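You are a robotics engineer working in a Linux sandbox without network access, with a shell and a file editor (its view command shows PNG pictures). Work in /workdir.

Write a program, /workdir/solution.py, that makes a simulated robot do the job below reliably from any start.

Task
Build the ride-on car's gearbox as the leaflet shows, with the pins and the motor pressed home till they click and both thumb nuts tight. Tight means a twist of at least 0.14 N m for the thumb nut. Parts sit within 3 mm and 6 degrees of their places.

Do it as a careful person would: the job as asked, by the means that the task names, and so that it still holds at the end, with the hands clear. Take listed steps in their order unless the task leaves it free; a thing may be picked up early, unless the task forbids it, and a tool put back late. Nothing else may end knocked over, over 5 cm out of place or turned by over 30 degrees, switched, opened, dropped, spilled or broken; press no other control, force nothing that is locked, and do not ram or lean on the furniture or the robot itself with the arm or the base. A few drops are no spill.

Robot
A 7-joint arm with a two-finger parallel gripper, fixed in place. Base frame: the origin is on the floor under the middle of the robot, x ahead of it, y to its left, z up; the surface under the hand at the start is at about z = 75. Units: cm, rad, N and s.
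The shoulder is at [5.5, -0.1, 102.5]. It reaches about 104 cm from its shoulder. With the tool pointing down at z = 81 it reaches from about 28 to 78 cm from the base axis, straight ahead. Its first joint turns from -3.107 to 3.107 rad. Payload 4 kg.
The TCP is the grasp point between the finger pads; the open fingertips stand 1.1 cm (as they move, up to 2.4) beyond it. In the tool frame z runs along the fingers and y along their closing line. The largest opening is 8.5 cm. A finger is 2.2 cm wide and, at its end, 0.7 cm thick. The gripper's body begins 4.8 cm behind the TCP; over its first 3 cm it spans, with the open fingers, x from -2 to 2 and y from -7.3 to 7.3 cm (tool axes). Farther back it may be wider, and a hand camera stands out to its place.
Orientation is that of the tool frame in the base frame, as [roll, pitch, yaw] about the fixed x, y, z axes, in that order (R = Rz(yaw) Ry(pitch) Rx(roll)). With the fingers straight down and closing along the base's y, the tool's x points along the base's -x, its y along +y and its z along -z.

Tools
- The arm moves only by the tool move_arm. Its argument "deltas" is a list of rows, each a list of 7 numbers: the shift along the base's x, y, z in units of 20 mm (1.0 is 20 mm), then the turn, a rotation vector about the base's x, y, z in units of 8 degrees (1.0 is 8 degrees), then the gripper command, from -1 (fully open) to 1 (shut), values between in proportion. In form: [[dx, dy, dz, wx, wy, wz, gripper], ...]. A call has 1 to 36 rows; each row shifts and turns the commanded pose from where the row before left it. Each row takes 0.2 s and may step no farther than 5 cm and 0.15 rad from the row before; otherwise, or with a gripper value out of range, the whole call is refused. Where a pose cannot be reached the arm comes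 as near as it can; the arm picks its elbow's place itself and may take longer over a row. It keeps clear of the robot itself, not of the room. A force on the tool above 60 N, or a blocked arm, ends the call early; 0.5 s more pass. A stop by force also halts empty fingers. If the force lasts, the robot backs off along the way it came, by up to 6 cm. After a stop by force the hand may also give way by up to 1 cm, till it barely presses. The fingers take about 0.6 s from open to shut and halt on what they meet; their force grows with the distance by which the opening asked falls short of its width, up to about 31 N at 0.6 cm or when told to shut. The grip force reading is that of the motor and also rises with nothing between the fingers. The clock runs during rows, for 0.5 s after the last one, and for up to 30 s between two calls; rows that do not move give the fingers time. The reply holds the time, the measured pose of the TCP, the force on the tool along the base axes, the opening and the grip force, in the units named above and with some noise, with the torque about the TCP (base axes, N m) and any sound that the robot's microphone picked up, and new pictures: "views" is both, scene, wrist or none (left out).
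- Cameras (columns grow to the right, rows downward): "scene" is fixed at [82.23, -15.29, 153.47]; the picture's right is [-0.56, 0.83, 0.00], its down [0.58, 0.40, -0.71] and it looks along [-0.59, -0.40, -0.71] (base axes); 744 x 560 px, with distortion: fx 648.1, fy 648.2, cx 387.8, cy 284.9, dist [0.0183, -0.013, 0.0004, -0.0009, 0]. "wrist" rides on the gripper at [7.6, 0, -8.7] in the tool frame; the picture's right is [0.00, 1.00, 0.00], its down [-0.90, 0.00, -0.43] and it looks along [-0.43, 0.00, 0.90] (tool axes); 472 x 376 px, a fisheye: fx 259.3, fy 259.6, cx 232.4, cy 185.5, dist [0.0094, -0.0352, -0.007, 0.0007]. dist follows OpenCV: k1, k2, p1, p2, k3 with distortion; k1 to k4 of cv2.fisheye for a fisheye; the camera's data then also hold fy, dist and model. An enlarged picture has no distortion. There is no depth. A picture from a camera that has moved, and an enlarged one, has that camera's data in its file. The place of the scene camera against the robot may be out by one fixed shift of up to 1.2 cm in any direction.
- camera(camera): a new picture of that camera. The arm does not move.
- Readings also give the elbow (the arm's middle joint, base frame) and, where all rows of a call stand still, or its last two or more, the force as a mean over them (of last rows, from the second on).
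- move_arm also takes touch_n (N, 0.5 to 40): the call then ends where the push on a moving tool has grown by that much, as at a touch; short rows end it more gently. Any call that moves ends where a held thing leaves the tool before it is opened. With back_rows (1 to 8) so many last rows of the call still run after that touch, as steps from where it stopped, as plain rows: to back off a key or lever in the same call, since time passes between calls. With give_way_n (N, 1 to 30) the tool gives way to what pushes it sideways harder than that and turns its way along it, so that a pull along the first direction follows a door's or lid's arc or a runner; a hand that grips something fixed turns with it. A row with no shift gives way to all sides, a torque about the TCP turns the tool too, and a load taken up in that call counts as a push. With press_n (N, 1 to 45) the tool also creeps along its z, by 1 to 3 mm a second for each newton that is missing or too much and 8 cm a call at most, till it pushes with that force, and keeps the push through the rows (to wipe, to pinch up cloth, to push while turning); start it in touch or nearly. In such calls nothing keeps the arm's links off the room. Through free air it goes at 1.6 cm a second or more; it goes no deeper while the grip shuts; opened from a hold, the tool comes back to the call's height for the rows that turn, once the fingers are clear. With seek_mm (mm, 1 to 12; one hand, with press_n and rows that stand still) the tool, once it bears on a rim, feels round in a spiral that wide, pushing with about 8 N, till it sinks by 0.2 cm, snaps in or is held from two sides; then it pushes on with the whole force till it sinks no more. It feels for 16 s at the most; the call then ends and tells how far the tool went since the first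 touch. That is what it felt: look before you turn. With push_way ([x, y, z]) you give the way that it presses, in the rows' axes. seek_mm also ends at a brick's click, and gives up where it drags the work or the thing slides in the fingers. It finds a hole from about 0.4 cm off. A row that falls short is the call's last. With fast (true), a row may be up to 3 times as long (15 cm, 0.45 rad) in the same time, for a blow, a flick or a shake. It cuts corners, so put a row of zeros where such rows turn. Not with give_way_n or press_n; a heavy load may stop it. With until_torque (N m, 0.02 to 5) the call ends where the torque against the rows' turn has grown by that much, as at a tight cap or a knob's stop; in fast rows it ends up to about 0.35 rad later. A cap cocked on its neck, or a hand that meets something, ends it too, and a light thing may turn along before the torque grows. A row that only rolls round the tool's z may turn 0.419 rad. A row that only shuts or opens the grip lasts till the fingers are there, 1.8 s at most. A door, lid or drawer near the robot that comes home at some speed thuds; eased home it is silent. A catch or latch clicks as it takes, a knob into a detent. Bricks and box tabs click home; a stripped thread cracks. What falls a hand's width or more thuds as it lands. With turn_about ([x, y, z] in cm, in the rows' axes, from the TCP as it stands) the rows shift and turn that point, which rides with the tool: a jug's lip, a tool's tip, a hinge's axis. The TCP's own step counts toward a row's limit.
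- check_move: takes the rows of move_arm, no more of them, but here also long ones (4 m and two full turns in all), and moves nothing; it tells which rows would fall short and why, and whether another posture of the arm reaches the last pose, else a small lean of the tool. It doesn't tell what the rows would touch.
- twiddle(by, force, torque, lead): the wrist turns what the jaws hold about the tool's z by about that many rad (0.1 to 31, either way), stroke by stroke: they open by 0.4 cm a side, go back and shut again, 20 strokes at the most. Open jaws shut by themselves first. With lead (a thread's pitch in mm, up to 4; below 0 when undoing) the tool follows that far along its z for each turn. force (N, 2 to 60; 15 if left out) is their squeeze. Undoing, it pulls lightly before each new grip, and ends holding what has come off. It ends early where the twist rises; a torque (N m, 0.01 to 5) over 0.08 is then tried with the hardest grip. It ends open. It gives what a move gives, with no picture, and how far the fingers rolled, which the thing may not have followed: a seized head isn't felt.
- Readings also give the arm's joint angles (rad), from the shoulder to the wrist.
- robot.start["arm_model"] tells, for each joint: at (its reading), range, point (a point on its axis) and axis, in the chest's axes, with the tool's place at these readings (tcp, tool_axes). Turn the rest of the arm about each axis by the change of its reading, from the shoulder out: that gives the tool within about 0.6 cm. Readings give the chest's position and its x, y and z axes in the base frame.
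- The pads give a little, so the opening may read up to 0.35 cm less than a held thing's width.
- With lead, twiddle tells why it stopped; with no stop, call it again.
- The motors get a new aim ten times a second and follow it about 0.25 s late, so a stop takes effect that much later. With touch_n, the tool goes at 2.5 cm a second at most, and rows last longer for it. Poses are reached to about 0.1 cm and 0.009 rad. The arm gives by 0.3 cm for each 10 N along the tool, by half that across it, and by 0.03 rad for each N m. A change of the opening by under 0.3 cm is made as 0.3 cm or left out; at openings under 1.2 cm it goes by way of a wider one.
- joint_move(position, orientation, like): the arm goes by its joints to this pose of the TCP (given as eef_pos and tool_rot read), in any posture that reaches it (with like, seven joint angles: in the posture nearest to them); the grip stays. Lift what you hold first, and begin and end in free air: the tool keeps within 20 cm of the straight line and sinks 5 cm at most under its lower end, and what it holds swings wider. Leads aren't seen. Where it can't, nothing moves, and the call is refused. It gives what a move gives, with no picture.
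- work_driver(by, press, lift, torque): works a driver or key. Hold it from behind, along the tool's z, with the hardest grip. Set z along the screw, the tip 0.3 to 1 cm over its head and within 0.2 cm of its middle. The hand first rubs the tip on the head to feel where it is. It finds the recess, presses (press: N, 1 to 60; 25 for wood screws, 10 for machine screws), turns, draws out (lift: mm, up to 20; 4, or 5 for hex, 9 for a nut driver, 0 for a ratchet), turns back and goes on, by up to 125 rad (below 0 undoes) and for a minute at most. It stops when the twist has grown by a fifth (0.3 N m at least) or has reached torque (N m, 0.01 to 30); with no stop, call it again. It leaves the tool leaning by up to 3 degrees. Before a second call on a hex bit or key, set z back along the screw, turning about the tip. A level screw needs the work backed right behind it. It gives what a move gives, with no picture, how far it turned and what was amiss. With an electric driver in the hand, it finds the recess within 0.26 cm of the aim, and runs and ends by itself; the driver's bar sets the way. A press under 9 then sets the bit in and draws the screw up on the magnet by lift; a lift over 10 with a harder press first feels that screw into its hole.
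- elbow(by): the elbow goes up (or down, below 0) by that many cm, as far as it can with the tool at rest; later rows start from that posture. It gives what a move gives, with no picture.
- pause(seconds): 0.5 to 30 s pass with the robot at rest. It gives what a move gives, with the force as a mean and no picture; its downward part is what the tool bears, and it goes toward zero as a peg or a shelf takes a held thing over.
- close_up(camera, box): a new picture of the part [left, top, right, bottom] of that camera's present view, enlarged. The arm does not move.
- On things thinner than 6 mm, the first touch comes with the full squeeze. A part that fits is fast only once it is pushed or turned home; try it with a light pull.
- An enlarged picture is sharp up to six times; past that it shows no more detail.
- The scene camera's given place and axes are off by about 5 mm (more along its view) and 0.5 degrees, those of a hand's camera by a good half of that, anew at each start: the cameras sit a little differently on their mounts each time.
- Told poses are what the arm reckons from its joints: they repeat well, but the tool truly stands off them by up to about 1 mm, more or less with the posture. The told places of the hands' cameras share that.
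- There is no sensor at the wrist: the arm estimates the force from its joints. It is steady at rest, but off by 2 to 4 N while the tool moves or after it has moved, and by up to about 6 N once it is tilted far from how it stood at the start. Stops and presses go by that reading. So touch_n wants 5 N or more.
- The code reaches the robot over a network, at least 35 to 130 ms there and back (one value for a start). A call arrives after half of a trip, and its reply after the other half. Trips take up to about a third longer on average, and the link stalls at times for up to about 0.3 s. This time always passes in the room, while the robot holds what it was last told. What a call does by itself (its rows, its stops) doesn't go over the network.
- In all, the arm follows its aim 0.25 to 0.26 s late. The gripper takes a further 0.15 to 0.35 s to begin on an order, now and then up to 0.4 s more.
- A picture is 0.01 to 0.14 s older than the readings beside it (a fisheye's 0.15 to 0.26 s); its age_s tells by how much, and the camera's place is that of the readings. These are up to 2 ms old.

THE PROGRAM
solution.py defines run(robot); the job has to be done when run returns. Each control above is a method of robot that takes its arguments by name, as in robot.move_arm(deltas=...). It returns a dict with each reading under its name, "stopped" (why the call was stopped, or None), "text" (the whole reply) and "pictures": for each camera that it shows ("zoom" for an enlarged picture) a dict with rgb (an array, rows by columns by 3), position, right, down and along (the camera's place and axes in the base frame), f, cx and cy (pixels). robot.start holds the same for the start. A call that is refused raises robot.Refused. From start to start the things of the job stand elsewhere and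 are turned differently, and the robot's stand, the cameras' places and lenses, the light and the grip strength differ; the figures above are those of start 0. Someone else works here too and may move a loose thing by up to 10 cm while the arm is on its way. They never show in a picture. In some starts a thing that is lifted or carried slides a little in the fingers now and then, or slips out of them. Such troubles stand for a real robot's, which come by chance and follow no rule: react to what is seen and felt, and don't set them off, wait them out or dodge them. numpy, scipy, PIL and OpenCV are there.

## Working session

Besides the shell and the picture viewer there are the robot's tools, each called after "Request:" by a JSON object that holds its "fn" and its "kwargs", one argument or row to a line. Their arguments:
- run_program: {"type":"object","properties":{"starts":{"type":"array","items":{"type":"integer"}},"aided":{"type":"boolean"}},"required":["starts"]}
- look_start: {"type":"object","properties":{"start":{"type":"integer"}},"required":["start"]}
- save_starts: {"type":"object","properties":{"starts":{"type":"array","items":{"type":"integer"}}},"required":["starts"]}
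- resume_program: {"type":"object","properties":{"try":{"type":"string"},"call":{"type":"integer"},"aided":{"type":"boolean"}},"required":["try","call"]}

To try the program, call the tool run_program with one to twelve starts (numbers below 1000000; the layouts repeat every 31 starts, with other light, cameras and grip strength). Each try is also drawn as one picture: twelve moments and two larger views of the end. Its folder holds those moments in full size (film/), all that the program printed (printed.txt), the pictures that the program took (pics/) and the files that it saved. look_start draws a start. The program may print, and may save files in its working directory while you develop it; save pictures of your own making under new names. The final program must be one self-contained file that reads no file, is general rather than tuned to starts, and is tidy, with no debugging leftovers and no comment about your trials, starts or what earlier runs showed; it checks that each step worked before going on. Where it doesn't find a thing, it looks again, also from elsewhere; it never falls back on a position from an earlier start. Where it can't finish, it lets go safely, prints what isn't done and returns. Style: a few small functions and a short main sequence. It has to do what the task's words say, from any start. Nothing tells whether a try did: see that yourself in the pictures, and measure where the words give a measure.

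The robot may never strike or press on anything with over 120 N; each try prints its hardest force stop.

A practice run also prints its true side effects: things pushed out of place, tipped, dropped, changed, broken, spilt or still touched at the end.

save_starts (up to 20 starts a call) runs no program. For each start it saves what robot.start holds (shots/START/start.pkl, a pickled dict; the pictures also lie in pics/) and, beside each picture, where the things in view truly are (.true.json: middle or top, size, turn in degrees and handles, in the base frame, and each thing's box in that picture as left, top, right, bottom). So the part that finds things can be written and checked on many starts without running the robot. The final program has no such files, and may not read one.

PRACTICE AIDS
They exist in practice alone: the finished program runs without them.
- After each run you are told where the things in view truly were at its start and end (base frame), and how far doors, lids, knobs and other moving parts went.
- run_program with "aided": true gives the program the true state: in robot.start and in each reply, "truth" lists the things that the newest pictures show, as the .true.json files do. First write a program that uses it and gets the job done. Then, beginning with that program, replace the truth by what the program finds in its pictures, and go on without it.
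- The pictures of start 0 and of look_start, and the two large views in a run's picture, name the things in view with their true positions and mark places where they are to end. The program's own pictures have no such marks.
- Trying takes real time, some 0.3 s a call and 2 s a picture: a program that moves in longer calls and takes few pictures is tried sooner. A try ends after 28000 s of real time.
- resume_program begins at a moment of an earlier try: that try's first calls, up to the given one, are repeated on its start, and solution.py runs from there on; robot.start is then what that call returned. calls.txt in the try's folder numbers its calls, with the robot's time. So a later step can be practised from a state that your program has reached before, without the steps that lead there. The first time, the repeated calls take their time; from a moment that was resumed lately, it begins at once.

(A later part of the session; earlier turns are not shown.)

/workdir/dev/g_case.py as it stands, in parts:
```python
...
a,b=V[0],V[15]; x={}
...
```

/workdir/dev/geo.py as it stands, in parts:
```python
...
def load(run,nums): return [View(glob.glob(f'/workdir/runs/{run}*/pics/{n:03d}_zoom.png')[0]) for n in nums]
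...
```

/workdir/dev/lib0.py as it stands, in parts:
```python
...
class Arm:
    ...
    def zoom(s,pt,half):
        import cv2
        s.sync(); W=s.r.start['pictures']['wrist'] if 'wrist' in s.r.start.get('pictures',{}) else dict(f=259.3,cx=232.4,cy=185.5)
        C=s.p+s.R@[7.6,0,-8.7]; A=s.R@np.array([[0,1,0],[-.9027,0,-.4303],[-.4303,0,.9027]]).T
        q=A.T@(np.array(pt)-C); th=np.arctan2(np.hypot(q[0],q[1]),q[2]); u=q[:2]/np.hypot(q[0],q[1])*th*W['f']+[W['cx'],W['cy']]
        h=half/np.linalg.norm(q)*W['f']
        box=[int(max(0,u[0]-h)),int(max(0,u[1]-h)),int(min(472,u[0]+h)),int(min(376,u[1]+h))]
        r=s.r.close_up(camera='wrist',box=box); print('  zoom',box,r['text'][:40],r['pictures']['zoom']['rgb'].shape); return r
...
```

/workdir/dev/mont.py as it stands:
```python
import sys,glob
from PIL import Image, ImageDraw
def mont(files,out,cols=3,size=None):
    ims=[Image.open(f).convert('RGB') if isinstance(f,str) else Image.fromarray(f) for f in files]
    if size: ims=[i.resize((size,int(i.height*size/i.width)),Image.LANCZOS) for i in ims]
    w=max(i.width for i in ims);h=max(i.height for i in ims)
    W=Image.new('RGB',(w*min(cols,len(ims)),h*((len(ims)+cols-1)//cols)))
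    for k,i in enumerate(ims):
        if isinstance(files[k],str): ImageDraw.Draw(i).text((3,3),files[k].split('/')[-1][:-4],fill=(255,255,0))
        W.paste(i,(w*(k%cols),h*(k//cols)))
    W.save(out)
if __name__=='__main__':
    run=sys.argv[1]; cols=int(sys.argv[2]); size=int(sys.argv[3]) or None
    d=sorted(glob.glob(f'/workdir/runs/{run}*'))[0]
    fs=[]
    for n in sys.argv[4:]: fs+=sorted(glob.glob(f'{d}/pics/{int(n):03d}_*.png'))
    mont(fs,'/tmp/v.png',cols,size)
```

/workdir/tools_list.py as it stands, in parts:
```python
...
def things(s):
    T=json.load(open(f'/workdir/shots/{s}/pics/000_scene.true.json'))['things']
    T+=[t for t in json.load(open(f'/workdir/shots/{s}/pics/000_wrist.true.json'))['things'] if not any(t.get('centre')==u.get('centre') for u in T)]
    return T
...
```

View /tmp/v.png

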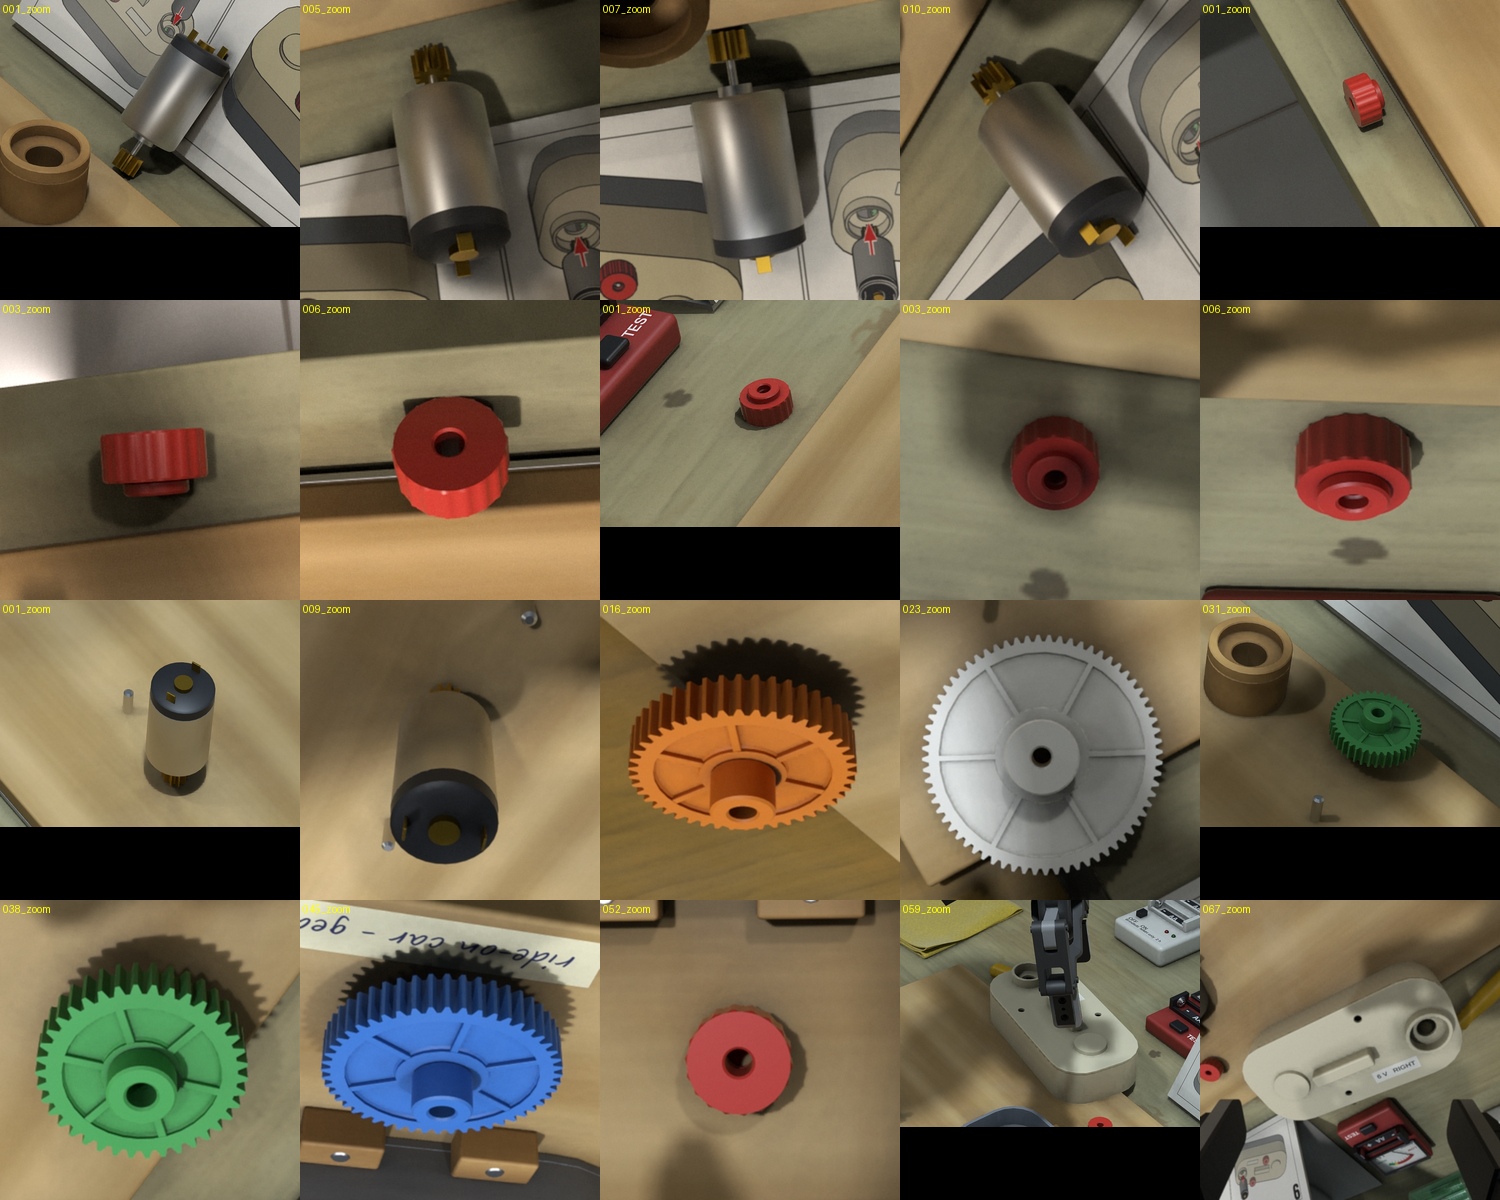

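```bash
cd /workdir; grep -rhoi 'stopped in row [^'"'"']*' runs/*/printed.txt runs/*/log.txt | sed 's/row [0-9]*/row N/' | sort | uniq -c | sort -rn | cut -c1-260 | head; sed -n 1,60p runs/008_start14/printed.txt | grep -v zoom | sed -e "s/ T \[[^]]*\]//" -e "s/'mean force: [^']*'//" -e "s/.joints allow.*//" -e 's/ t [0-9.]* / /' | cut -c1-130 | sed -n 9,40p; python3 - <<'E'
import pickle,numpy as np
for s in range(20):
    d=pickle.load(open(f'/workdir/shots/{s}/start.pkl','rb')); print(s,d['eef_pos'],np.round(d['joint angles'],1), np.round(d['pictures']['scene']['position']))
E
```

```text
     18 stopped in row N: the force on the tool changed by as much as was asked; the commanded pose now lies on the row
     16 stopped in row N: the force on the tool changed by as much as was aske
      6 stopped in row N: the force on the tool changed by as much as was ask
      2 stopped in row N: the held thing left the tool; the commanded pose is 
      2 stopped in row N: it sank and bears again, or is held from two sides; the commanded pose is now the measured one [
      2 stopped in row N: it sank and bears again, or is held from two sides; the commanded pose is now the measured one
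      2 stopped in row N: it sank and bears again, or is held from two sides; 
0 [11.95, -45.61, 103.95] [-1.4  0.4  0.   1.4 -0.   1.4 -1.7] [ 82. -15. 153.]
1 [26.64, -37.48, 104.71] [-1.1  0.3  0.   1.5 -0.   1.3 -2.1] [ 71.  50. 150.]
2 [24.46, -38.93, 109.48] [-0.8  0.3  0.4  1.4 -0.1  1.5 -1.9] [ 68.  64. 177.]
3 [45.13, -8.8, 109.27] [ 0.   0.2  0.3  1.5 -0.1  1.5 -2.8] [ 90.  52. 145.]
4 [42.93, -33.27, 106.12] [-0.6  0.5  0.3  1.2 -0.1  1.5 -2.3] [-26. -54. 145.]
5 [26.9, -37.39, 104.89] [-1.   0.3  0.   1.5 -0.   1.3 -2.1] [ 84.  36. 150.]
6 [27.53, -38.44, 106.58] [-1.1  0.3  0.   1.4 -0.   1.4 -2.1] [ 82.  40. 151.]
7 [43.7, -0.91, 110.49] [ 2.1 -0.6  1.4  1.5  0.6  1.7  2.5] [ 59.  69. 141.]
8 [45.97, 1.02, 109.53] [-0.8  0.6 -1.6  1.4  0.6  1.7  2.5] [ 93.  57. 139.]
9 [41.08, 18.95, 108.18] [-0.   0.3 -0.7  1.5  0.2  1.4  2.5] [ 74.  57. 190.]
10 [46.83, 7.97, 106.58] [-0.5  0.4 -1.   1.5  0.4  1.5  2.6] [ 69.  60. 139.]
11 [10.84, -47.07, 104.44] [-1.2  0.4  0.4  1.4 -0.1  1.4 -1.5] [109.   1. 183.]
12 [23.74, -39.39, 105.37] [-1.1  0.3  0.   1.5 -0.   1.4 -2. ] [ 71.  92. 152.]
13 [46.56, 5.52, 105.9] [-0.6  0.4 -1.   1.5  0.3  1.4  2.7] [ -7. -43. 155.]
14 [42.89, -20.02, 106.15] [ 0.   0.3  0.7  1.5 -0.2  1.4 -2.4] [-26.  -3. 147.]
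15 [33.29, -31.74, 104.01] [-0.9  0.3  0.   1.6 -0.   1.3 -2.3] [ 87.  -1. 152.]
16 [28.88, -35.79, 109.06] [-1.   0.3  0.1  1.4 -0.   1.5 -2.1] [-22. -24. 137.]
17 [45.1, -8.68, 106.26] [ 0.1  0.2  0.5  1.6 -0.1  1.4 -2.8] [-25. -43. 139.]
18 [-5.78, -45.59, 102.78] [-1.8  0.4  0.   1.4  0.   1.3 -1.3] [113.  18. 157.]
19 [33.0, -32.02, 110.32] [-0.6  0.3  0.4  1.4 -0.1  1.5 -2.2] [-19. -40. 138.]
```

```bash
cd /workdir; df -h . | tail -1; sed -n '/def model/,$p' dev/g_case.py | head -30; python3 - <<'E'
import sys,glob; sys.path.insert(0,'/workdir/dev'); sys.path.insert(0,'/workdir')
from mont import mont
a=sorted(glob.glob('/workdir/runs/005_start0/pics/*zoom.png')); b=sorted(glob.glob('/workdir/runs/007_start14/pics/*zoom.png'))
mont([a[0],a[9]]+b[:2],'/tmp/v.png',4,400)
from tools_list import *
from collections import defaultdict
D=defaultdict(set)
for s in range(20):
    for t in things(s):
        if 'size' in t: D[t['name']].add(tuple(t['size']))
for k,v in D.items(): print(k,v)
E
```

```text
/dev/vda        252G  1.6G   80G   2% /
def model(x,i,v):
    cam=v.told@twist([x[k] for k in 'hx hy hz rx ry rz'.split()]); T=twist([x['X'],x['Y'],x['Z'],0,0,x['rY']])
    def fn(eye):
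        c=[];s=[]
        for n in ('b0','b1','b2','b3'):
            X,Y,Z=x[n+'x'],x[n+'y'],x[n+'z']; c+=[ring(X,Y,0,0,x['bo'],Z,24),ring(X,Y,0,0,x['bi'],Z,16)]; s.append((X,Y,0,0,x['bo'],0,Z))
        for n in ('s0','s1'):
            X,Y,Z=x[n+'x'],x[n+'y'],x[n+'z']; c+=[ring(X,Y,0,0,x['so'],Z,12),ring(X,Y,0,0,x['po'],x['pz'],16),sides(X,Y,x['po'],2,x['pz'],eye)]; s+=[(X,Y,0,0,x['po'],0,x['pz']),(X,Y,0,0,.25,0,Z-.05)]
        c+=[ring(0,0,x['ax'],x['ay'],x['cr'],x['wz']),ring(0,0,x['ax'],x['ay'],x['cr']-x['wt'],x['wz'])]
        return c,s
    return cam,T,fn

k=1.02
x.update({'b0x': -4.575*k, 'b0y': -0.004, 'b0z': 1.09, 'b1x': -0.713*k, 'b1y': 1.03*k, 'b1z': 1.09, 'b2x': 1.77*k, 'b2y': -0.694*k, 'b2z': 2.069, 'b3x': 4.25*k, 'b3y': 0.457*k, 'b3z': 3.0, 's0x': -1.566*k, 's0y': -3.029*k, 's0z': 7.05, 's1x': 2.351*k, 's1y': 3.022*k, 's1z': 7.05, 'bo': 0.5, 'bi': 0.262, 'so': 0.157, 'po': 0.463, 'pz': 5.55, 'ax': 5.9, 'ay': 1.34, 'cr': 3.03, 'wz': 2.137, 'wt': .3, 'X': 31.863, 'Y': -55.5, 'rY': 3.1404, 'hx': 0.287, 'hy': -0.208, 'hz': 0.05, 'rx': -0.0047, 'ry': -0.0091, 'rz': 0.0018})
fr=[k for k in x if k not in('Z',)]
x=solve(model,x,fr,V,Ls=(4,3,2,2),draw=[1,2,16],prior=dict(ax=300,cr=30))
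output gear {(6.7, 6.7, 2.0)}
blue gear {(4.9, 4.9, 2.6)}
orange gear {(4.3, 4.3, 2.6)}
green gear {(3.7, 3.7, 2.4)}
gearbox cover {(18.0, 8.8, 4.9)}
steel pin {(0.5, 0.5, 5.2)}
thumb nut {(2.2, 2.2, 1.3)}
drive motor {(2.8, 2.8, 6.7)}
gearbox case {(18.0, 8.8, 7.1)}
gearbox job board {(66.0, 28.0, 4.2)}
toy gearbox leaflet {(42.0, 19.3, 26.5)}
artificial plant {(11.4, 7.5, 11.4)}
```

View /tmp/v.png

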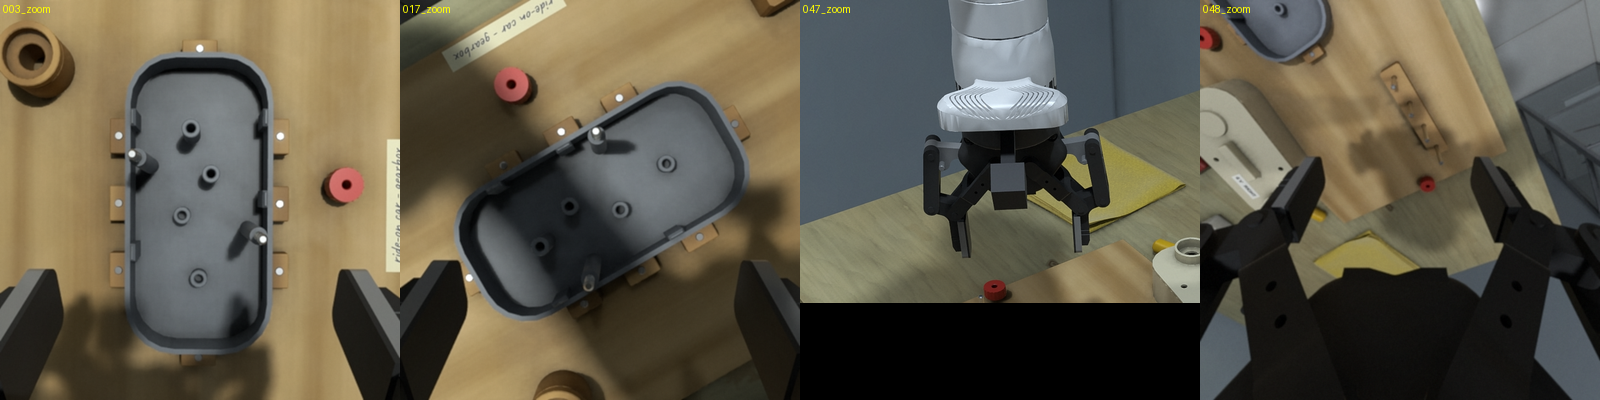

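```bash
mkdir -p /workdir/dev/src; cd /workdir/dev/src; cat > 1_models.py <<'E'
"""Builds the ride-on car's gearbox: four pins, four gears, cover, two thumb nuts, motor.

Each thing is modelled as a few rounded prisms. That one model gives the edges to match in
the pictures, tells what hides what, and keeps the hand clear of it.
Units are cm, rad and N. Poses are 4x4 matrices, in the base frame unless said otherwise.
"""
from collections import namedtuple
from functools import lru_cache

import cv2
import numpy as np
from numpy.lib.stride_tricks import sliding_window_view
from numpy.linalg import inv, norm
from scipy.spatial.transform import Rotation


class Setback(Exception):
    """A step did not work out."""


# ---------------------------------------------------------------- poses

X, Y, Z = np.eye(3)


def pose(position=(0, 0, 0), turn=(0, 0, 0)):
    """Poses from positions and rotation vectors."""
    position, turn = np.broadcast_arrays(np.asarray(position, float), np.asarray(turn, float))
    poses = np.tile(np.eye(4), position.shape[:-1] + (1, 1))
    rotations = Rotation.from_rotvec(turn.reshape(-1, 3).copy()).as_matrix()
    poses[..., :3, :3] = rotations.reshape(position.shape + (3,))
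    poses[..., :3, 3] = position
    return poses


def about(axis, angles):
    return pose(turn=np.multiply.outer(angles, axis))


def apply(poses, points):
    return points @ np.swapaxes(poses[..., :3, :3], -1, -2) + poses[..., None, :3, 3]


def point(poses, local):
    return poses[..., :3, :3] @ np.asarray(local, float) + poses[..., :3, 3]


def difference(start, end):
    """The shift and the rotation vector that lead from one pose to another."""
    turn = Rotation.from_matrix(end[:3, :3] @ start[:3, :3].T).as_rotvec()
    return np.r_[end[:3, 3] - start[:3, 3], turn]


def nudged(start, step):
    """The pose shifted by step[:3] and turned about its own origin by step[3:]."""
    end = pose(turn=step[3:]) @ start
    end[:3, 3] = start[:3, 3] + step[:3]
    return end


def raised(poses, height):
    return pose(np.multiply.outer(height, Z)) @ poses


def tilt(poses):
    """The angle between a pose's z and the upright."""
    return np.arccos(np.clip(poses[..., 2, 2], -1, 1))


def swing(start, end):
    """The rotation vector of the shortest turn between two unit vectors."""
    axis = np.cross(start, end)
    sine = norm(axis, axis=-1, keepdims=True)
    return axis / (sine + 1e-12) * np.arctan2(sine, np.sum(start * end, -1, keepdims=True))


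def grid(*axes):
    return np.stack(np.meshgrid(*axes, indexing='ij'), -1).reshape(-1, len(axes))


def circle(count):
    return np.arange(count) * 2 * np.pi / count


DOWN = about(X, np.pi)


# ---------------------------------------------------------------- shapes

# A rectangle grown by a radius, standing from low to high. Its edges name the lines that
# show in pictures: top, bottom, sides, inner top. Painted ones have the shape's colour.
Prism = namedtuple('Prism', 'x y half_x half_y radius low high wall edges painted')
# Where the pads may close on a part, and from which headings round its axis.
Handle = namedtuple('Handle', 'x y width low high headings cost', defaults=(circle(24), 0))
# Log red/green, log blue/green and log brightness, less those of the board's wood.
Colour = namedtuple('Colour', 'mean spread')


def rod(radius, low, high, edges='', at=(0, 0), wall=999, painted=True):
    return Prism(*at, 0, 0, radius, low, high, wall, edges, painted)


def block(half_x, half_y, low, high, edges='', at=(0, 0), radius=0, wall=999, painted=True):
    return Prism(*at, half_x - radius, half_y - radius, radius, low, high, wall, edges, painted)


def ring(radius, height, at=(0, 0)):
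    return rod(radius, height, height, 't', at)


def outline(prism, height, spacing, inset=0):
    """Points round a prism at some height, each followed by its tangent."""
    radius, half = prism.radius - inset, np.array([prism.half_x, prism.half_y])
    count = 4 * max(3, round(np.pi / 2 * radius / spacing)) if radius else 0
    normals = np.exp(2j * np.pi * (np.arange(count) + .5) / max(count, 1))[:, None].view(float)
    pieces = [np.c_[np.sign(normals) * half + radius * normals, normals[:, ::-1] * [-1, 1]]]
    for along in np.eye(2)[half > 0]:
        steps = np.linspace(-1, 1, int(2 * half @ along / spacing) + 2)[:, None] * half * along
        for side in (-1, 1):
            pieces.append(np.c_[steps + side * (half + radius) * along[::-1], 0 * steps + along])
    flat = np.concatenate(pieces)
    return np.insert(flat + [prism.x, prism.y, 0, 0], [2, 4], [height, 0], axis=1)


def flanks(prism, eye, spacing):
    """Points and tangents of the two upright lines that bound a prism as seen from the eye."""
    centre, half = np.array([prism.x, prism.y]), np.array([prism.half_x, prism.half_y])
    heights = np.arange(prism.low + spacing / 2, prism.high, spacing)[:, None]
    lines = []
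    for side in (-1, 1):
        corner = centre
        for _ in range(2):
            way = eye[:2] - corner
            angle = np.arctan2(way[1], way[0]) + side * np.arccos(min(1, prism.radius / norm(way)))
            normal = np.array([np.cos(angle), np.sin(angle)])
            corner = centre + np.sign(normal) * half
        lines.append(np.r_[corner + prism.radius * normal, 0, Z] + heights * np.r_[Z, 0, 0, 0])
    return np.concatenate(lines)


class Shape:
    """The model of a thing. Grain is the size of the cells in which it is searched for."""

    def __init__(self, prisms, grain=.3, colour=None, handles=(), symmetric=True):
        self.prisms, self.grain, self.colour = prisms, grain, colour
        self.handles, self.symmetric = handles, symmetric
        solids = [p for p in prisms if p.high > p.low]
        self.table = np.array([p[:8] for p in solids]).T
        self.rims = np.concatenate([np.zeros((0, 6))] + [
            outline(p, height, 1.5 * grain, inset) for p in prisms for key, height, inset in
            (('t', p.high, 0), ('b', p.low, 0), ('i', p.high, p.wall)) if key in p.edges])
        self.hulls = [(p.painted, self._skin(p, p.high - p.low)) for p in solids]
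        self.hull = np.concatenate([hull for _, hull in self.hulls])
        self.skin = np.concatenate([self._skin(p, self._spacing(p)) for p in solids])
        self.centre = (self.hull.min(0) + self.hull.max(0)) / 2
        self.radius = norm(self.hull - self.centre, axis=1).max()

    @staticmethod
    def _spacing(prism):
        return max(.6, (min(prism.half_x, prism.half_y) + prism.radius) * .6)

    def _skin(self, prism, rise):
        heights = np.linspace(prism.low, prism.high, round((prism.high - prism.low) / rise + .49) + 1)
        return np.concatenate([outline(prism, z, self._spacing(prism))[:, :3] for z in heights])

    def edges(self, eye):
        """Points and tangents of the lines to be expected from the eye, hidden ones too."""
        sides = [flanks(p, eye, 1.5 * self.grain) for p in self.prisms if 's' in p.edges]
        return np.concatenate([self.rims] + sides)

    def _section(self, x, y):
        """Signed distances from the prisms' outlines, for x and y taken from their middles."""
        half_x, half_y, radius = self.table[2:5]
        x, y = abs(x) - half_x, abs(y) - half_y
        return np.hypot(np.maximum(x, 0), np.maximum(y, 0)) + np.minimum(np.maximum(x, y), 0) - radius

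    def distance(self, points):
        """The signed distance of points from the shape."""
        x, y, z = np.moveaxis(points, -1, 0)[..., None]
        low, high, wall = self.table[5:]
        across = self._section(x - self.table[0], y - self.table[1])
        across, along = np.maximum(across, -across - wall), np.maximum(low - z, z - high)
        outside = np.hypot(np.maximum(across, 0), np.maximum(along, 0))
        return (outside + np.minimum(np.maximum(across, along), 0)).min(-1)

    def hides(self, points, eye, skin=.015):
        """Which of the points the shape hides from the eye."""
        length = norm(eye - points, axis=1)[:, None]
        dx, dy, dz = ((eye - points) / length + 1e-9).T[..., None]
        x, y, z = points.T[..., None]
        middle_x, middle_y, half_x, half_y, _, low, high, wall = self.table
        x, y = x - middle_x, y - middle_y
        levels = np.array([low + skin - z, high - skin - z]) / dz
        enter, leave = np.maximum(levels.min(0), 0), np.minimum(levels.max(0), length - 3)
        nearest = [((i * half_x - x) * dx + (j * half_y - y) * dy) / (dx * dx + dy * dy)
                   for i, j in ((0, 0), (1, 1), (1, -1), (-1, 1), (-1, -1))]
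        steps = np.clip([enter, leave, *nearest], enter, leave)
        gaps = self._section(x + steps * dx, y + steps * dy)
        return ((enter < leave) & (gaps.min(0) < -skin) & (gaps.max(0) > skin - wall)).any(1)


def fingertip(opening):
    """How far the fingertips stand beyond the TCP."""
    return np.sqrt(5.712 ** 2 - (opening / 2 - .49) ** 2) - 3.27


@lru_cache(maxsize=None)
def hand_shape(opening):
    tip, half = fingertip(opening), opening / 2
    fingers = [prism for side in (-1, 1) for prism in (
        block(1.1, .35, tip - 3.75, tip, at=(0, side * (half + .35))),
        block(.8, .3, tip - 3.75, tip - .6, at=(0, side * (half + 1))),
        block(1.6, 1.4, -3, tip - 3.75, at=(0, side * (half + 1.4))))]
    return Shape(fingers + [
        block(2, min(half + 4.6, 7.3), -4.8, -3, wall=3.6), block(2, 7, -7.8, -4.8),
        rod(3.8, -17, -7.8), block(1.5, 1.5, -11.5, -8.5, at=(8.2, 0)),
        block(1.4, 2.5, -12.5, -8, at=(-5.1, 0)), block(3.6, 4.5, -17, -14, at=(3.6, 0)),
        rod(4.7, -37, -17)])


def gear_shape(teeth, pinion, wheel, hub, top, colour):
    """A gear of module 1 mm: its pinion below, the wheel, and the hub on top."""
    pitch, (low, high) = teeth / 20, wheel
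    prisms = [rod(pitch + .08, low, high, 'tb'), ring(pitch - .42, high), rod(hub, high, top, 'tbs'),
              ring(.27, top), ring(.27, 0)] + ([rod(pinion / 20 + .08, 0, low, 'bs')] if pinion else [])
    handles = [Handle(0, 0, 2 * hub, high, top), Handle(0, 0, 2 * pitch + .2, low, high, cost=3)]
    return Shape(prisms, .03 * pitch + .03, colour, handles)


# The board, the case and the leaflet have their z = 0 on the board, and x toward the motor.
BOARD_Z, BOARD_THICKNESS = 76.4, 1.4
BOSSES = [(-4.7, 0, 1.2), (-.74, 1.061, 1.2), (1.8, -.717, 2.15), (4.337, .466, 3.08)]
STUDS = [(-1.6, -3.1), (2.4, 3.1)]
RACK = [(x, -6.2) for x in (-16.1, -19.5, -22.9, -26.3)]
MOTOR_AXIS = (6.701, .05)
WOOD = (.17, -.36, 4.8)

BOARD = Shape([block(33, 14, -BOARD_THICKNESS, 0, 't'), block(300, 300, -9, -BOARD_THICKNESS)])
FITTINGS = Shape(
    [block(6.2, 1.15, 0, 1.35, 't', (-21.2, -6.2)), rod(1.9, 0, 2.8, 'ts', (8.8, 10))]
    + [rod(.25, 0, 1.5, at=(x, y)) for x in (16.3, 26.3) for y in (-7, 7)]
    + [block(1.05, .55, 0, 1, at=(x, y)) for x in (-4.2, 0, 4.2) for y in (-5, 5)]
    + [block(.55, 1.05, 0, 1, at=(x, 0)) for x in (-9.57, 9.57)])
LEAFLET = Shape([block(21, 15.1, -.2, 0, 't', (0, 15.1))], grain=.4)
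CASE = Shape(
    [block(9, 4.4, 0, 2.13, 'tbi', radius=3.06, wall=.31), block(8.8, 4.2, 0, .3, radius=2.9)]
    + [prism for x, y, top in BOSSES for prism in (
        rod(.51, .3, top - .14, 'ts', (x, y)), ring(.262, top - .14, (x, y)))]
    + [prism for at in STUDS for prism in (
        rod(.465, .3, 5.55, 'ts', at), rod(.24, 5.55, 7.02, 's', at), ring(.155, 7.1, at))],
    .12, Colour((-.2, .39, -.3), (.09, .12, 1)), symmetric=False)
COVER = Shape(
    [block(9, 4.4, 0, 3.62, 'tbs', radius=3.06), block(2.5, .55, 3.62, 4.85, 'tbs', (-.5, 0)),
     rod(1.69, 3.62, 4.62, 'tbsi', MOTOR_AXIS, wall=.254), ring(.71, 3.77, MOTOR_AXIS),
     rod(1.5, 3.62, 3.96, 'tb', (-5.5, 0))] + [ring(.28, 3.62, at) for at in STUDS],
    .15, Colour((-.12, .19, .2), (.06, .07, .8)),
    [Handle(-.5, 0, 1.2, 3.62, 4.85, circle(2)), Handle(-.5, 0, 5, 3.62, 4.85, circle(2) + np.pi / 2, 1.5),
     Handle(*MOTOR_AXIS, 3.38, 3.62, 4.62, cost=3)], symmetric=False)
PIN = Shape([rod(.25, .08, 5.12, 's'), ring(.16, 5.2), ring(.16, 0)], .06,
            handles=[Handle(0, 0, .5, 3.5, 5.2)])
NUT = Shape([rod(1.08, .3, 1.3, 'tbs'), rod(.7, 0, .3, 'bs'), ring(.28, 1.3), ring(.28, 0)], .05,
            Colour((.8, .18, -.5), (.3, .2, 1.2)), [Handle(0, 0, 2.16, .3, 1.3)])
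MOTOR = Shape(
    [rod(.55, 0, .8, 'tbs', painted=False), rod(.12, .8, 1.6, painted=False),
     rod(.55, 1.6, 1.9, painted=False), rod(1.385, 1.9, 5.85, 'tbs', painted=False),
     rod(1.385, 5.85, 6.35, 'ts'), rod(.41, 6.35, 6.7, 't', painted=False)],
    .09, Colour((-.2, .42, -1.2), (.14, .2, .6)), [Handle(0, 0, 2.77, 3.6, 6.3)])
GEARS = {
    'output gear': gear_shape(68, 0, (0, .8), 1.05, 2.0, Colour((-.15, .29, .5), (.07, .09, .6))),
    'blue gear': gear_shape(50, 14, (.9, 1.7), .65, 2.6, Colour((-.6, .8, -.2), (.2, .25, 1.2))),
    'orange gear': gear_shape(44, 12, (.9, 1.7), .65, 2.6, Colour((.4, -.44, -.1), (.12, .22, 1.2))),
    'green gear': gear_shape(38, 12, (.9, 1.7), .65, 2.4, Colour((-.8, -.2, -.3), (.25, .25, 1.2)))}


class Body:
    """A thing in the room. Its pose is None till it is found, and in the tool frame while held."""

    def __init__(self, name, shape, seat=None, place=None):
        self.name, self.shape, self.seat, self.pose = name, shape, seat, place
        self.held = False

    def frame(self, tool):
        return tool if self.held else np.eye(4)

    def where(self, tool):
        return self.frame(tool) @ self.pose

    @property
    def centre(self):
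        return point(self.pose, self.shape.centre)

    def distance(self, points):
        return self.shape.distance(apply(inv(self.pose), points))


E
cat > 2_vision.py <<'E'
# ---------------------------------------------------------------- matching models to pictures

class Camera:
    """A camera's error: its pose is the true one in the frame of the told one."""

    def __init__(self):
        self.pose, self.wood = np.eye(4), np.array(WOOD)


class View:
    """An enlarged picture, with the camera and the hand as they stood."""

    def __init__(self, picture, camera, tool, opening):
        self.picture, self.camera, self.tool = picture, camera, tool
        axes = np.c_[picture['right'], picture['down'], picture['along']]
        self.told = pose(picture['position'], Rotation.from_matrix(axes).as_rotvec())
        self.hand = Body('hand', hand_shape(round(min(opening, 8.5), 1)), place=tool)
        self.log = np.log(picture['rgb'].astype(np.float32) + 8)
        self.size = np.array(self.log.shape[1::-1])

    @property
    def pose(self):
        return self.told @ self.camera.pose

    def project(self, points):
        """The pixels of points, and the centimetres that a pixel spans there."""
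        local, picture = apply(inv(self.pose), np.atleast_2d(points)), self.picture
        scale = np.maximum(local[:, 2], 1) / picture['f']
        return local[:, :2] / scale[:, None] + [picture['cx'], picture['cy']], scale

    def covers(self, pixels, margin=3):
        return ((pixels > margin) & (pixels < self.size - 1 - margin)).all(-1)

    def sees(self, points, bodies):
        """Which points neither the hand nor one of the bodies hides."""
        seen = np.ones(len(points), bool)
        for body in [self.hand, *bodies]:
            local = inv(body.where(self.tool))
            seen &= ~body.shape.hides(apply(local, points), point(local, self.pose[:3, 3]))
        return seen

    def edges(self, shape, place, others):
        """A placed shape's edge points that show here, with their normals in the picture."""
        eye = point(inv(place), self.pose[:3, 3])
        local = shape.edges(eye)
        local = local[~shape.hides(local[:, :3], eye)]
        points = apply(place, local[:, :3])
        pixels, _ = self.project(points)
        tangents = self.project(apply(place, local[:, :3] + .01 * local[:, 3:]))[0] - pixels
        normals = tangents[:, ::-1] * [1, -1] / (norm(tangents, axis=1)[:, None] + 1e-9)
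        shown = self.covers(pixels) & self.sees(points, others)
        return local[shown, :3], normals[shown]


def chroma(log):
    return np.stack([log[..., 0] - log[..., 1], log[..., 2] - log[..., 1], log.mean(-1)], -1)


def likeness(log, colour, camera):
    """How much each pixel is like a colour, from 0 to 1."""
    misses = (chroma(log) - camera.wood - colour.mean) / colour.spread
    return np.exp(-.5 * np.sum(misses ** 2, -1)).astype(np.float32)


def sample(image, pixels):
    x, y = np.moveaxis(pixels, -1, 0).astype(np.float32)
    return cv2.remap(image, x, y, cv2.INTER_LINEAR, borderMode=cv2.BORDER_REPLICATE)


class Patch:
    """A part of a picture at a shape's grain, on which poses of that shape are scored."""
    WAYS = 12

    def __init__(self, view, shape, centre, reach, others):
        (middle,), (scale,) = view.project(centre)
        self.view, self.shape, self.others = view, shape, others
        self.step, self.slack = shape.grain / scale, int(1.4 * reach / shape.grain) + 1
        cells = np.arange(2 * (int(1.25 * shape.radius / shape.grain) + self.slack) + 7)
        self.corner = middle - cells.mean() * self.step
        pixels = self.corner + self.step * np.stack(np.meshgrid(cells, cells), -1)
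        log = sample(cv2.GaussianBlur(view.log, (0, 0), max(.7, self.step / 2)), pixels)
        inside = view.covers(pixels, 1)
        self.colour = likeness(log, shape.colour, view.camera) * inside if shape.colour else None
        dy, dx = np.gradient(log, axis=(0, 1))
        slopes = np.array([norm(dx * np.cos(a) + dy * np.sin(a), axis=2) for a in circle(self.WAYS) / 2])
        steepest = slopes.max(0) + 1e-6
        lines = (slopes / steepest) ** 8 * steepest ** 2 / (steepest ** 2 + .03 ** 2) * inside
        lines = np.array([cv2.GaussianBlur(line, (0, 0), .9) for line in lines], np.float32)
        self.lines = sliding_window_view(lines - lines.mean(0), (2 * self.slack + 1,) * 2, (1, 2))

    def cells(self, points):
        return np.round((self.view.project(points)[0] - self.corner) / self.step).astype(np.int32)

    def edge_scores(self, place):
        """For each shown edge point, how well it lies on a line, at each shift of the picture."""
        local, normals = self.view.edges(self.shape, place, self.others)
        x, y = np.clip(self.cells(apply(place, local)) - self.slack, 0, self.lines.shape[1] - 1).T
        ways = np.round(np.arctan2(normals[:, 1], normals[:, 0]) / np.pi * self.WAYS).astype(int)
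        return self.lines[ways % self.WAYS, y, x]

    def colour_scores(self, place):
        """The shape's colour inside its outline less that just outside, at each shift."""
        whole, paint = np.zeros((2, *self.colour.shape), np.uint8)
        for painted, hull in self.shape.hulls:
            corners = cv2.convexHull(self.cells(apply(place, hull)))
            for mask in (whole, paint)[:1 + painted]:
                cv2.fillConvexPoly(mask, corners, 1)
        band = cv2.dilate(whole, np.ones((7, 7))) - whole
        kernel = np.float32(paint / (paint.sum() + 1) - band / (band.sum() + 1))
        inner = slice(self.slack, -self.slack)
        return cv2.matchTemplate(self.colour.astype(np.float32), kernel[inner, inner], cv2.TM_CCORR)

    def scores(self, place):
        edges = self.edge_scores(place)
        scores = 3 * (edges - .05).sum(0) / (len(edges) / 2 + .3 * len(self.shape.rims) + 20)
        return scores if self.colour is None else scores + .5 * self.colour_scores(place)

    def score(self, place):
        return self.scores(place)[self.slack, self.slack]


def match_edges(view, body, others, reach):
    """A body's edge points and their normals, with the pixels of the edges found near them."""
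    place = body.where(view.tool)
    local, normals = view.edges(body.shape, place, others)
    if not len(local):
        return local, normals, normals
    pixels, scale = view.project(apply(place, local))
    span = max(2, reach / scale.mean())
    steps = np.linspace(-span, span, 25)
    image = cv2.GaussianBlur(view.log, (0, 0), max(.9, span / 7))
    profiles = sample(image, pixels[:, None] + steps[:, None] * normals[:, None])
    slopes = norm(np.gradient(profiles, axis=1), axis=2)
    left, middle, right = slopes[:, :-2], slopes[:, 1:-1], slopes[:, 2:]
    peaks = (middle > left) & (middle >= right) & (middle > .006)
    best = np.argmax(peaks * np.sqrt(middle) * np.exp(-(steps[1:-1] / span) ** 2), 1)
    rows = np.arange(len(best))
    exact = steps[1:-1] + span / 24 * (left - right) / np.minimum(left - 2 * middle + right, -1e-9)
    found = peaks[rows, best]
    return local[found], normals[found], (pixels + exact[rows, best, None] * normals)[found]


def match_whole(view, body, others, reach):
    """The same, from the shift of the picture at which the whole body fits best."""
    place = body.where(view.tool)
    local, normals = view.edges(body.shape, place, others)
    patch = Patch(view, body.shape, point(place, body.shape.centre), reach, others)
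    shift = np.array(cv2.minMaxLoc(np.float32(patch.scores(place)))[3]) - patch.slack
    return local, normals, view.project(apply(place, local))[0] + shift * patch.step


def edge_equations(view, body, match, free, tolerance):
    """Weighted misses of matched edge points, and their derivatives by the free poses."""
    local, normals, targets = match
    place, camera = body.where(view.tool), view.pose
    points = apply(place, local)
    pixels, scale = view.project(points)
    misses = np.sum((targets - pixels) * normals, 1) * scale
    seen = apply(inv(camera), points)
    slopes = np.c_[normals, -np.sum(normals * seen[:, :2], 1) / seen[:, 2]] @ camera[:3, :3].T
    rows = np.zeros((len(points), len(free), 6))
    for thing, sign, frame, origin in ((body, 1, body.frame(view.tool), place),
                                       (view.camera, -1, view.told, camera)):
        if thing in free:
            moments = np.cross(points - origin[:3, 3], slopes)
            rows[:, free.index(thing)] = sign * np.c_[slopes @ frame[:3, :3], moments @ frame[:3, :3]]
    variance = (.012 ** 2 + (.3 * scale) ** 2) * max(1, len(points) / 40)
    weights = (variance * (1 + (misses / tolerance) ** 2) ** 2) ** -.5
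    return np.c_[rows.reshape(len(points), 6 * len(free)), misses] * weights[:, None]


def fit(views, spreads, world, jump=0, reaches=(.25, .15, .1, .07, .05, .05)):
    """Moves bodies and cameras, each within its spread, till the edges lie on the pictures'."""
    free = list(spreads)
    starts, firmness = [thing.pose for thing in free], 1 / np.concatenate(list(spreads.values()))
    pairs = [(view, body) for view in views for body in free if isinstance(body, Body)]
    for match, reach in [(match_whole, jump)] * (jump > 0) + [(match_edges, r) for r in reaches]:
        matches = [match(view, body, [b for b in world if b is not body], reach) for view, body in pairs]
        for _ in range(4):
            strain = np.concatenate([difference(s, thing.pose) for s, thing in zip(starts, free)])
            system = np.concatenate(
                [np.c_[np.diag(firmness), -strain * firmness]]
                + [edge_equations(*pair, found, free, reach / 2) for pair, found in zip(pairs, matches)])
            steps = np.linalg.lstsq(system[:, :-1], system[:, -1], rcond=None)[0]
            for thing, step in zip(free, steps.reshape(-1, 6)):
                thing.pose = nudged(thing.pose, step)


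def agreement(views, body, world):
    """How well the pictures bear out a body's pose."""
    others, scores = [b for b in world if b is not body], []
    for view in views:
        place = body.where(view.tool)
        scores.append(Patch(view, body.shape, point(place, body.shape.centre), 0, others).score(place))
    return np.mean(scores)


def search(views, body, world, guesses, reach, rise=1.0):
    """Puts a body at the best pose near one of the guesses and tells how well that agrees."""
    shape, others = body.shape, [b for b in world if b is not body]
    centre = point(guesses, shape.centre).mean(0)
    patches = [Patch(view, shape, centre, np.hypot(reach, rise) + 1, others) for view in views]
    level = np.arange(-reach, reach + 1e-6, shape.grain * 1.3)
    shifts = grid(level, level, np.linspace(-rise, rise, 2 * round(rise / shape.grain / 3) + 1))
    cells = [np.clip(p.cells(centre + shifts) - p.cells(centre) + p.slack, 0, 2 * p.slack).T for p in patches]
    peaks = []
    for guess in guesses:
        total = sum(patch.scores(guess)[y, x] for patch, (x, y) in zip(patches, cells))
        peaks.append((total.max(), pose(shifts[total.argmax()]) @ guess))
    tried, results = [], []
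    for _, place in sorted(peaks, key=lambda peak: -peak[0]):
        axis = place[:3, 2 if shape.symmetric else 0]
        if len(tried) < 5 and all(axis @ other < .9 for other in tried):
            tried.append(axis)
            body.pose = place
            fit(views, {body: (1, 1, 1, .3, .3, .3)}, world, reaches=shape.grain * np.array([3, 2, 1.5, 1, .7]))
            results.append((np.mean([patch.score(body.pose) for patch in patches]), body.pose))
    score, body.pose = max(results, key=lambda result: result[0])
    return score


def resting_poses(shape, spot):
    """The ways in which a shape may lie with its middle over a spot on the board or the table."""
    if shape.symmetric:
        tilts = np.radians([12, 25, 38, 52, 66, 78, 90, 105, 120, 135, 150, 165])
        turns = [about(Y, np.array([0, np.pi]))] + [
            about(Z, circle(round(22 * np.sin(angle)) + 2)) @ about(Y, angle) for angle in tilts]
    else:
        turns = [about(Z, circle(60))]
    turns = np.concatenate(turns)
    places = np.r_[spot[:2], 0] - point(turns, shape.centre)
    places[:, 2] = BOARD_Z - BOARD_THICKNESS / 2 - apply(turns, shape.hull)[..., 2].min(1)
    return pose(places) @ turns


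def colour_spots(view, shape, frame, extent, count):
    """Where the picture has patches of a shape's colour and size, on a plane of the frame."""
    cell, size = .2, min(shape.radius, 5)
    xs, ys = (np.arange(low, high, cell) for low, high in extent)
    points = apply(frame, grid(xs, ys, [shape.centre[2]]))
    pixels = view.project(points)[0].reshape(len(xs), len(ys), 2)
    image = likeness(cv2.GaussianBlur(view.log, (0, 0), 1), shape.colour, view.camera)
    plane = sample(image, pixels) * np.float32(view.covers(pixels))
    blobs = (cv2.GaussianBlur(plane, (0, 0), .5 * size / cell)
             - cv2.GaussianBlur(plane, (0, 0), 1.5 * size / cell))
    blobs = (blobs * (blobs == cv2.dilate(blobs, np.ones((15, 15))))).ravel()
    return [(blobs[i], points[i]) for i in np.argsort(-blobs)[:count] if blobs[i] > .04]


E
```

```text
(no output)
```

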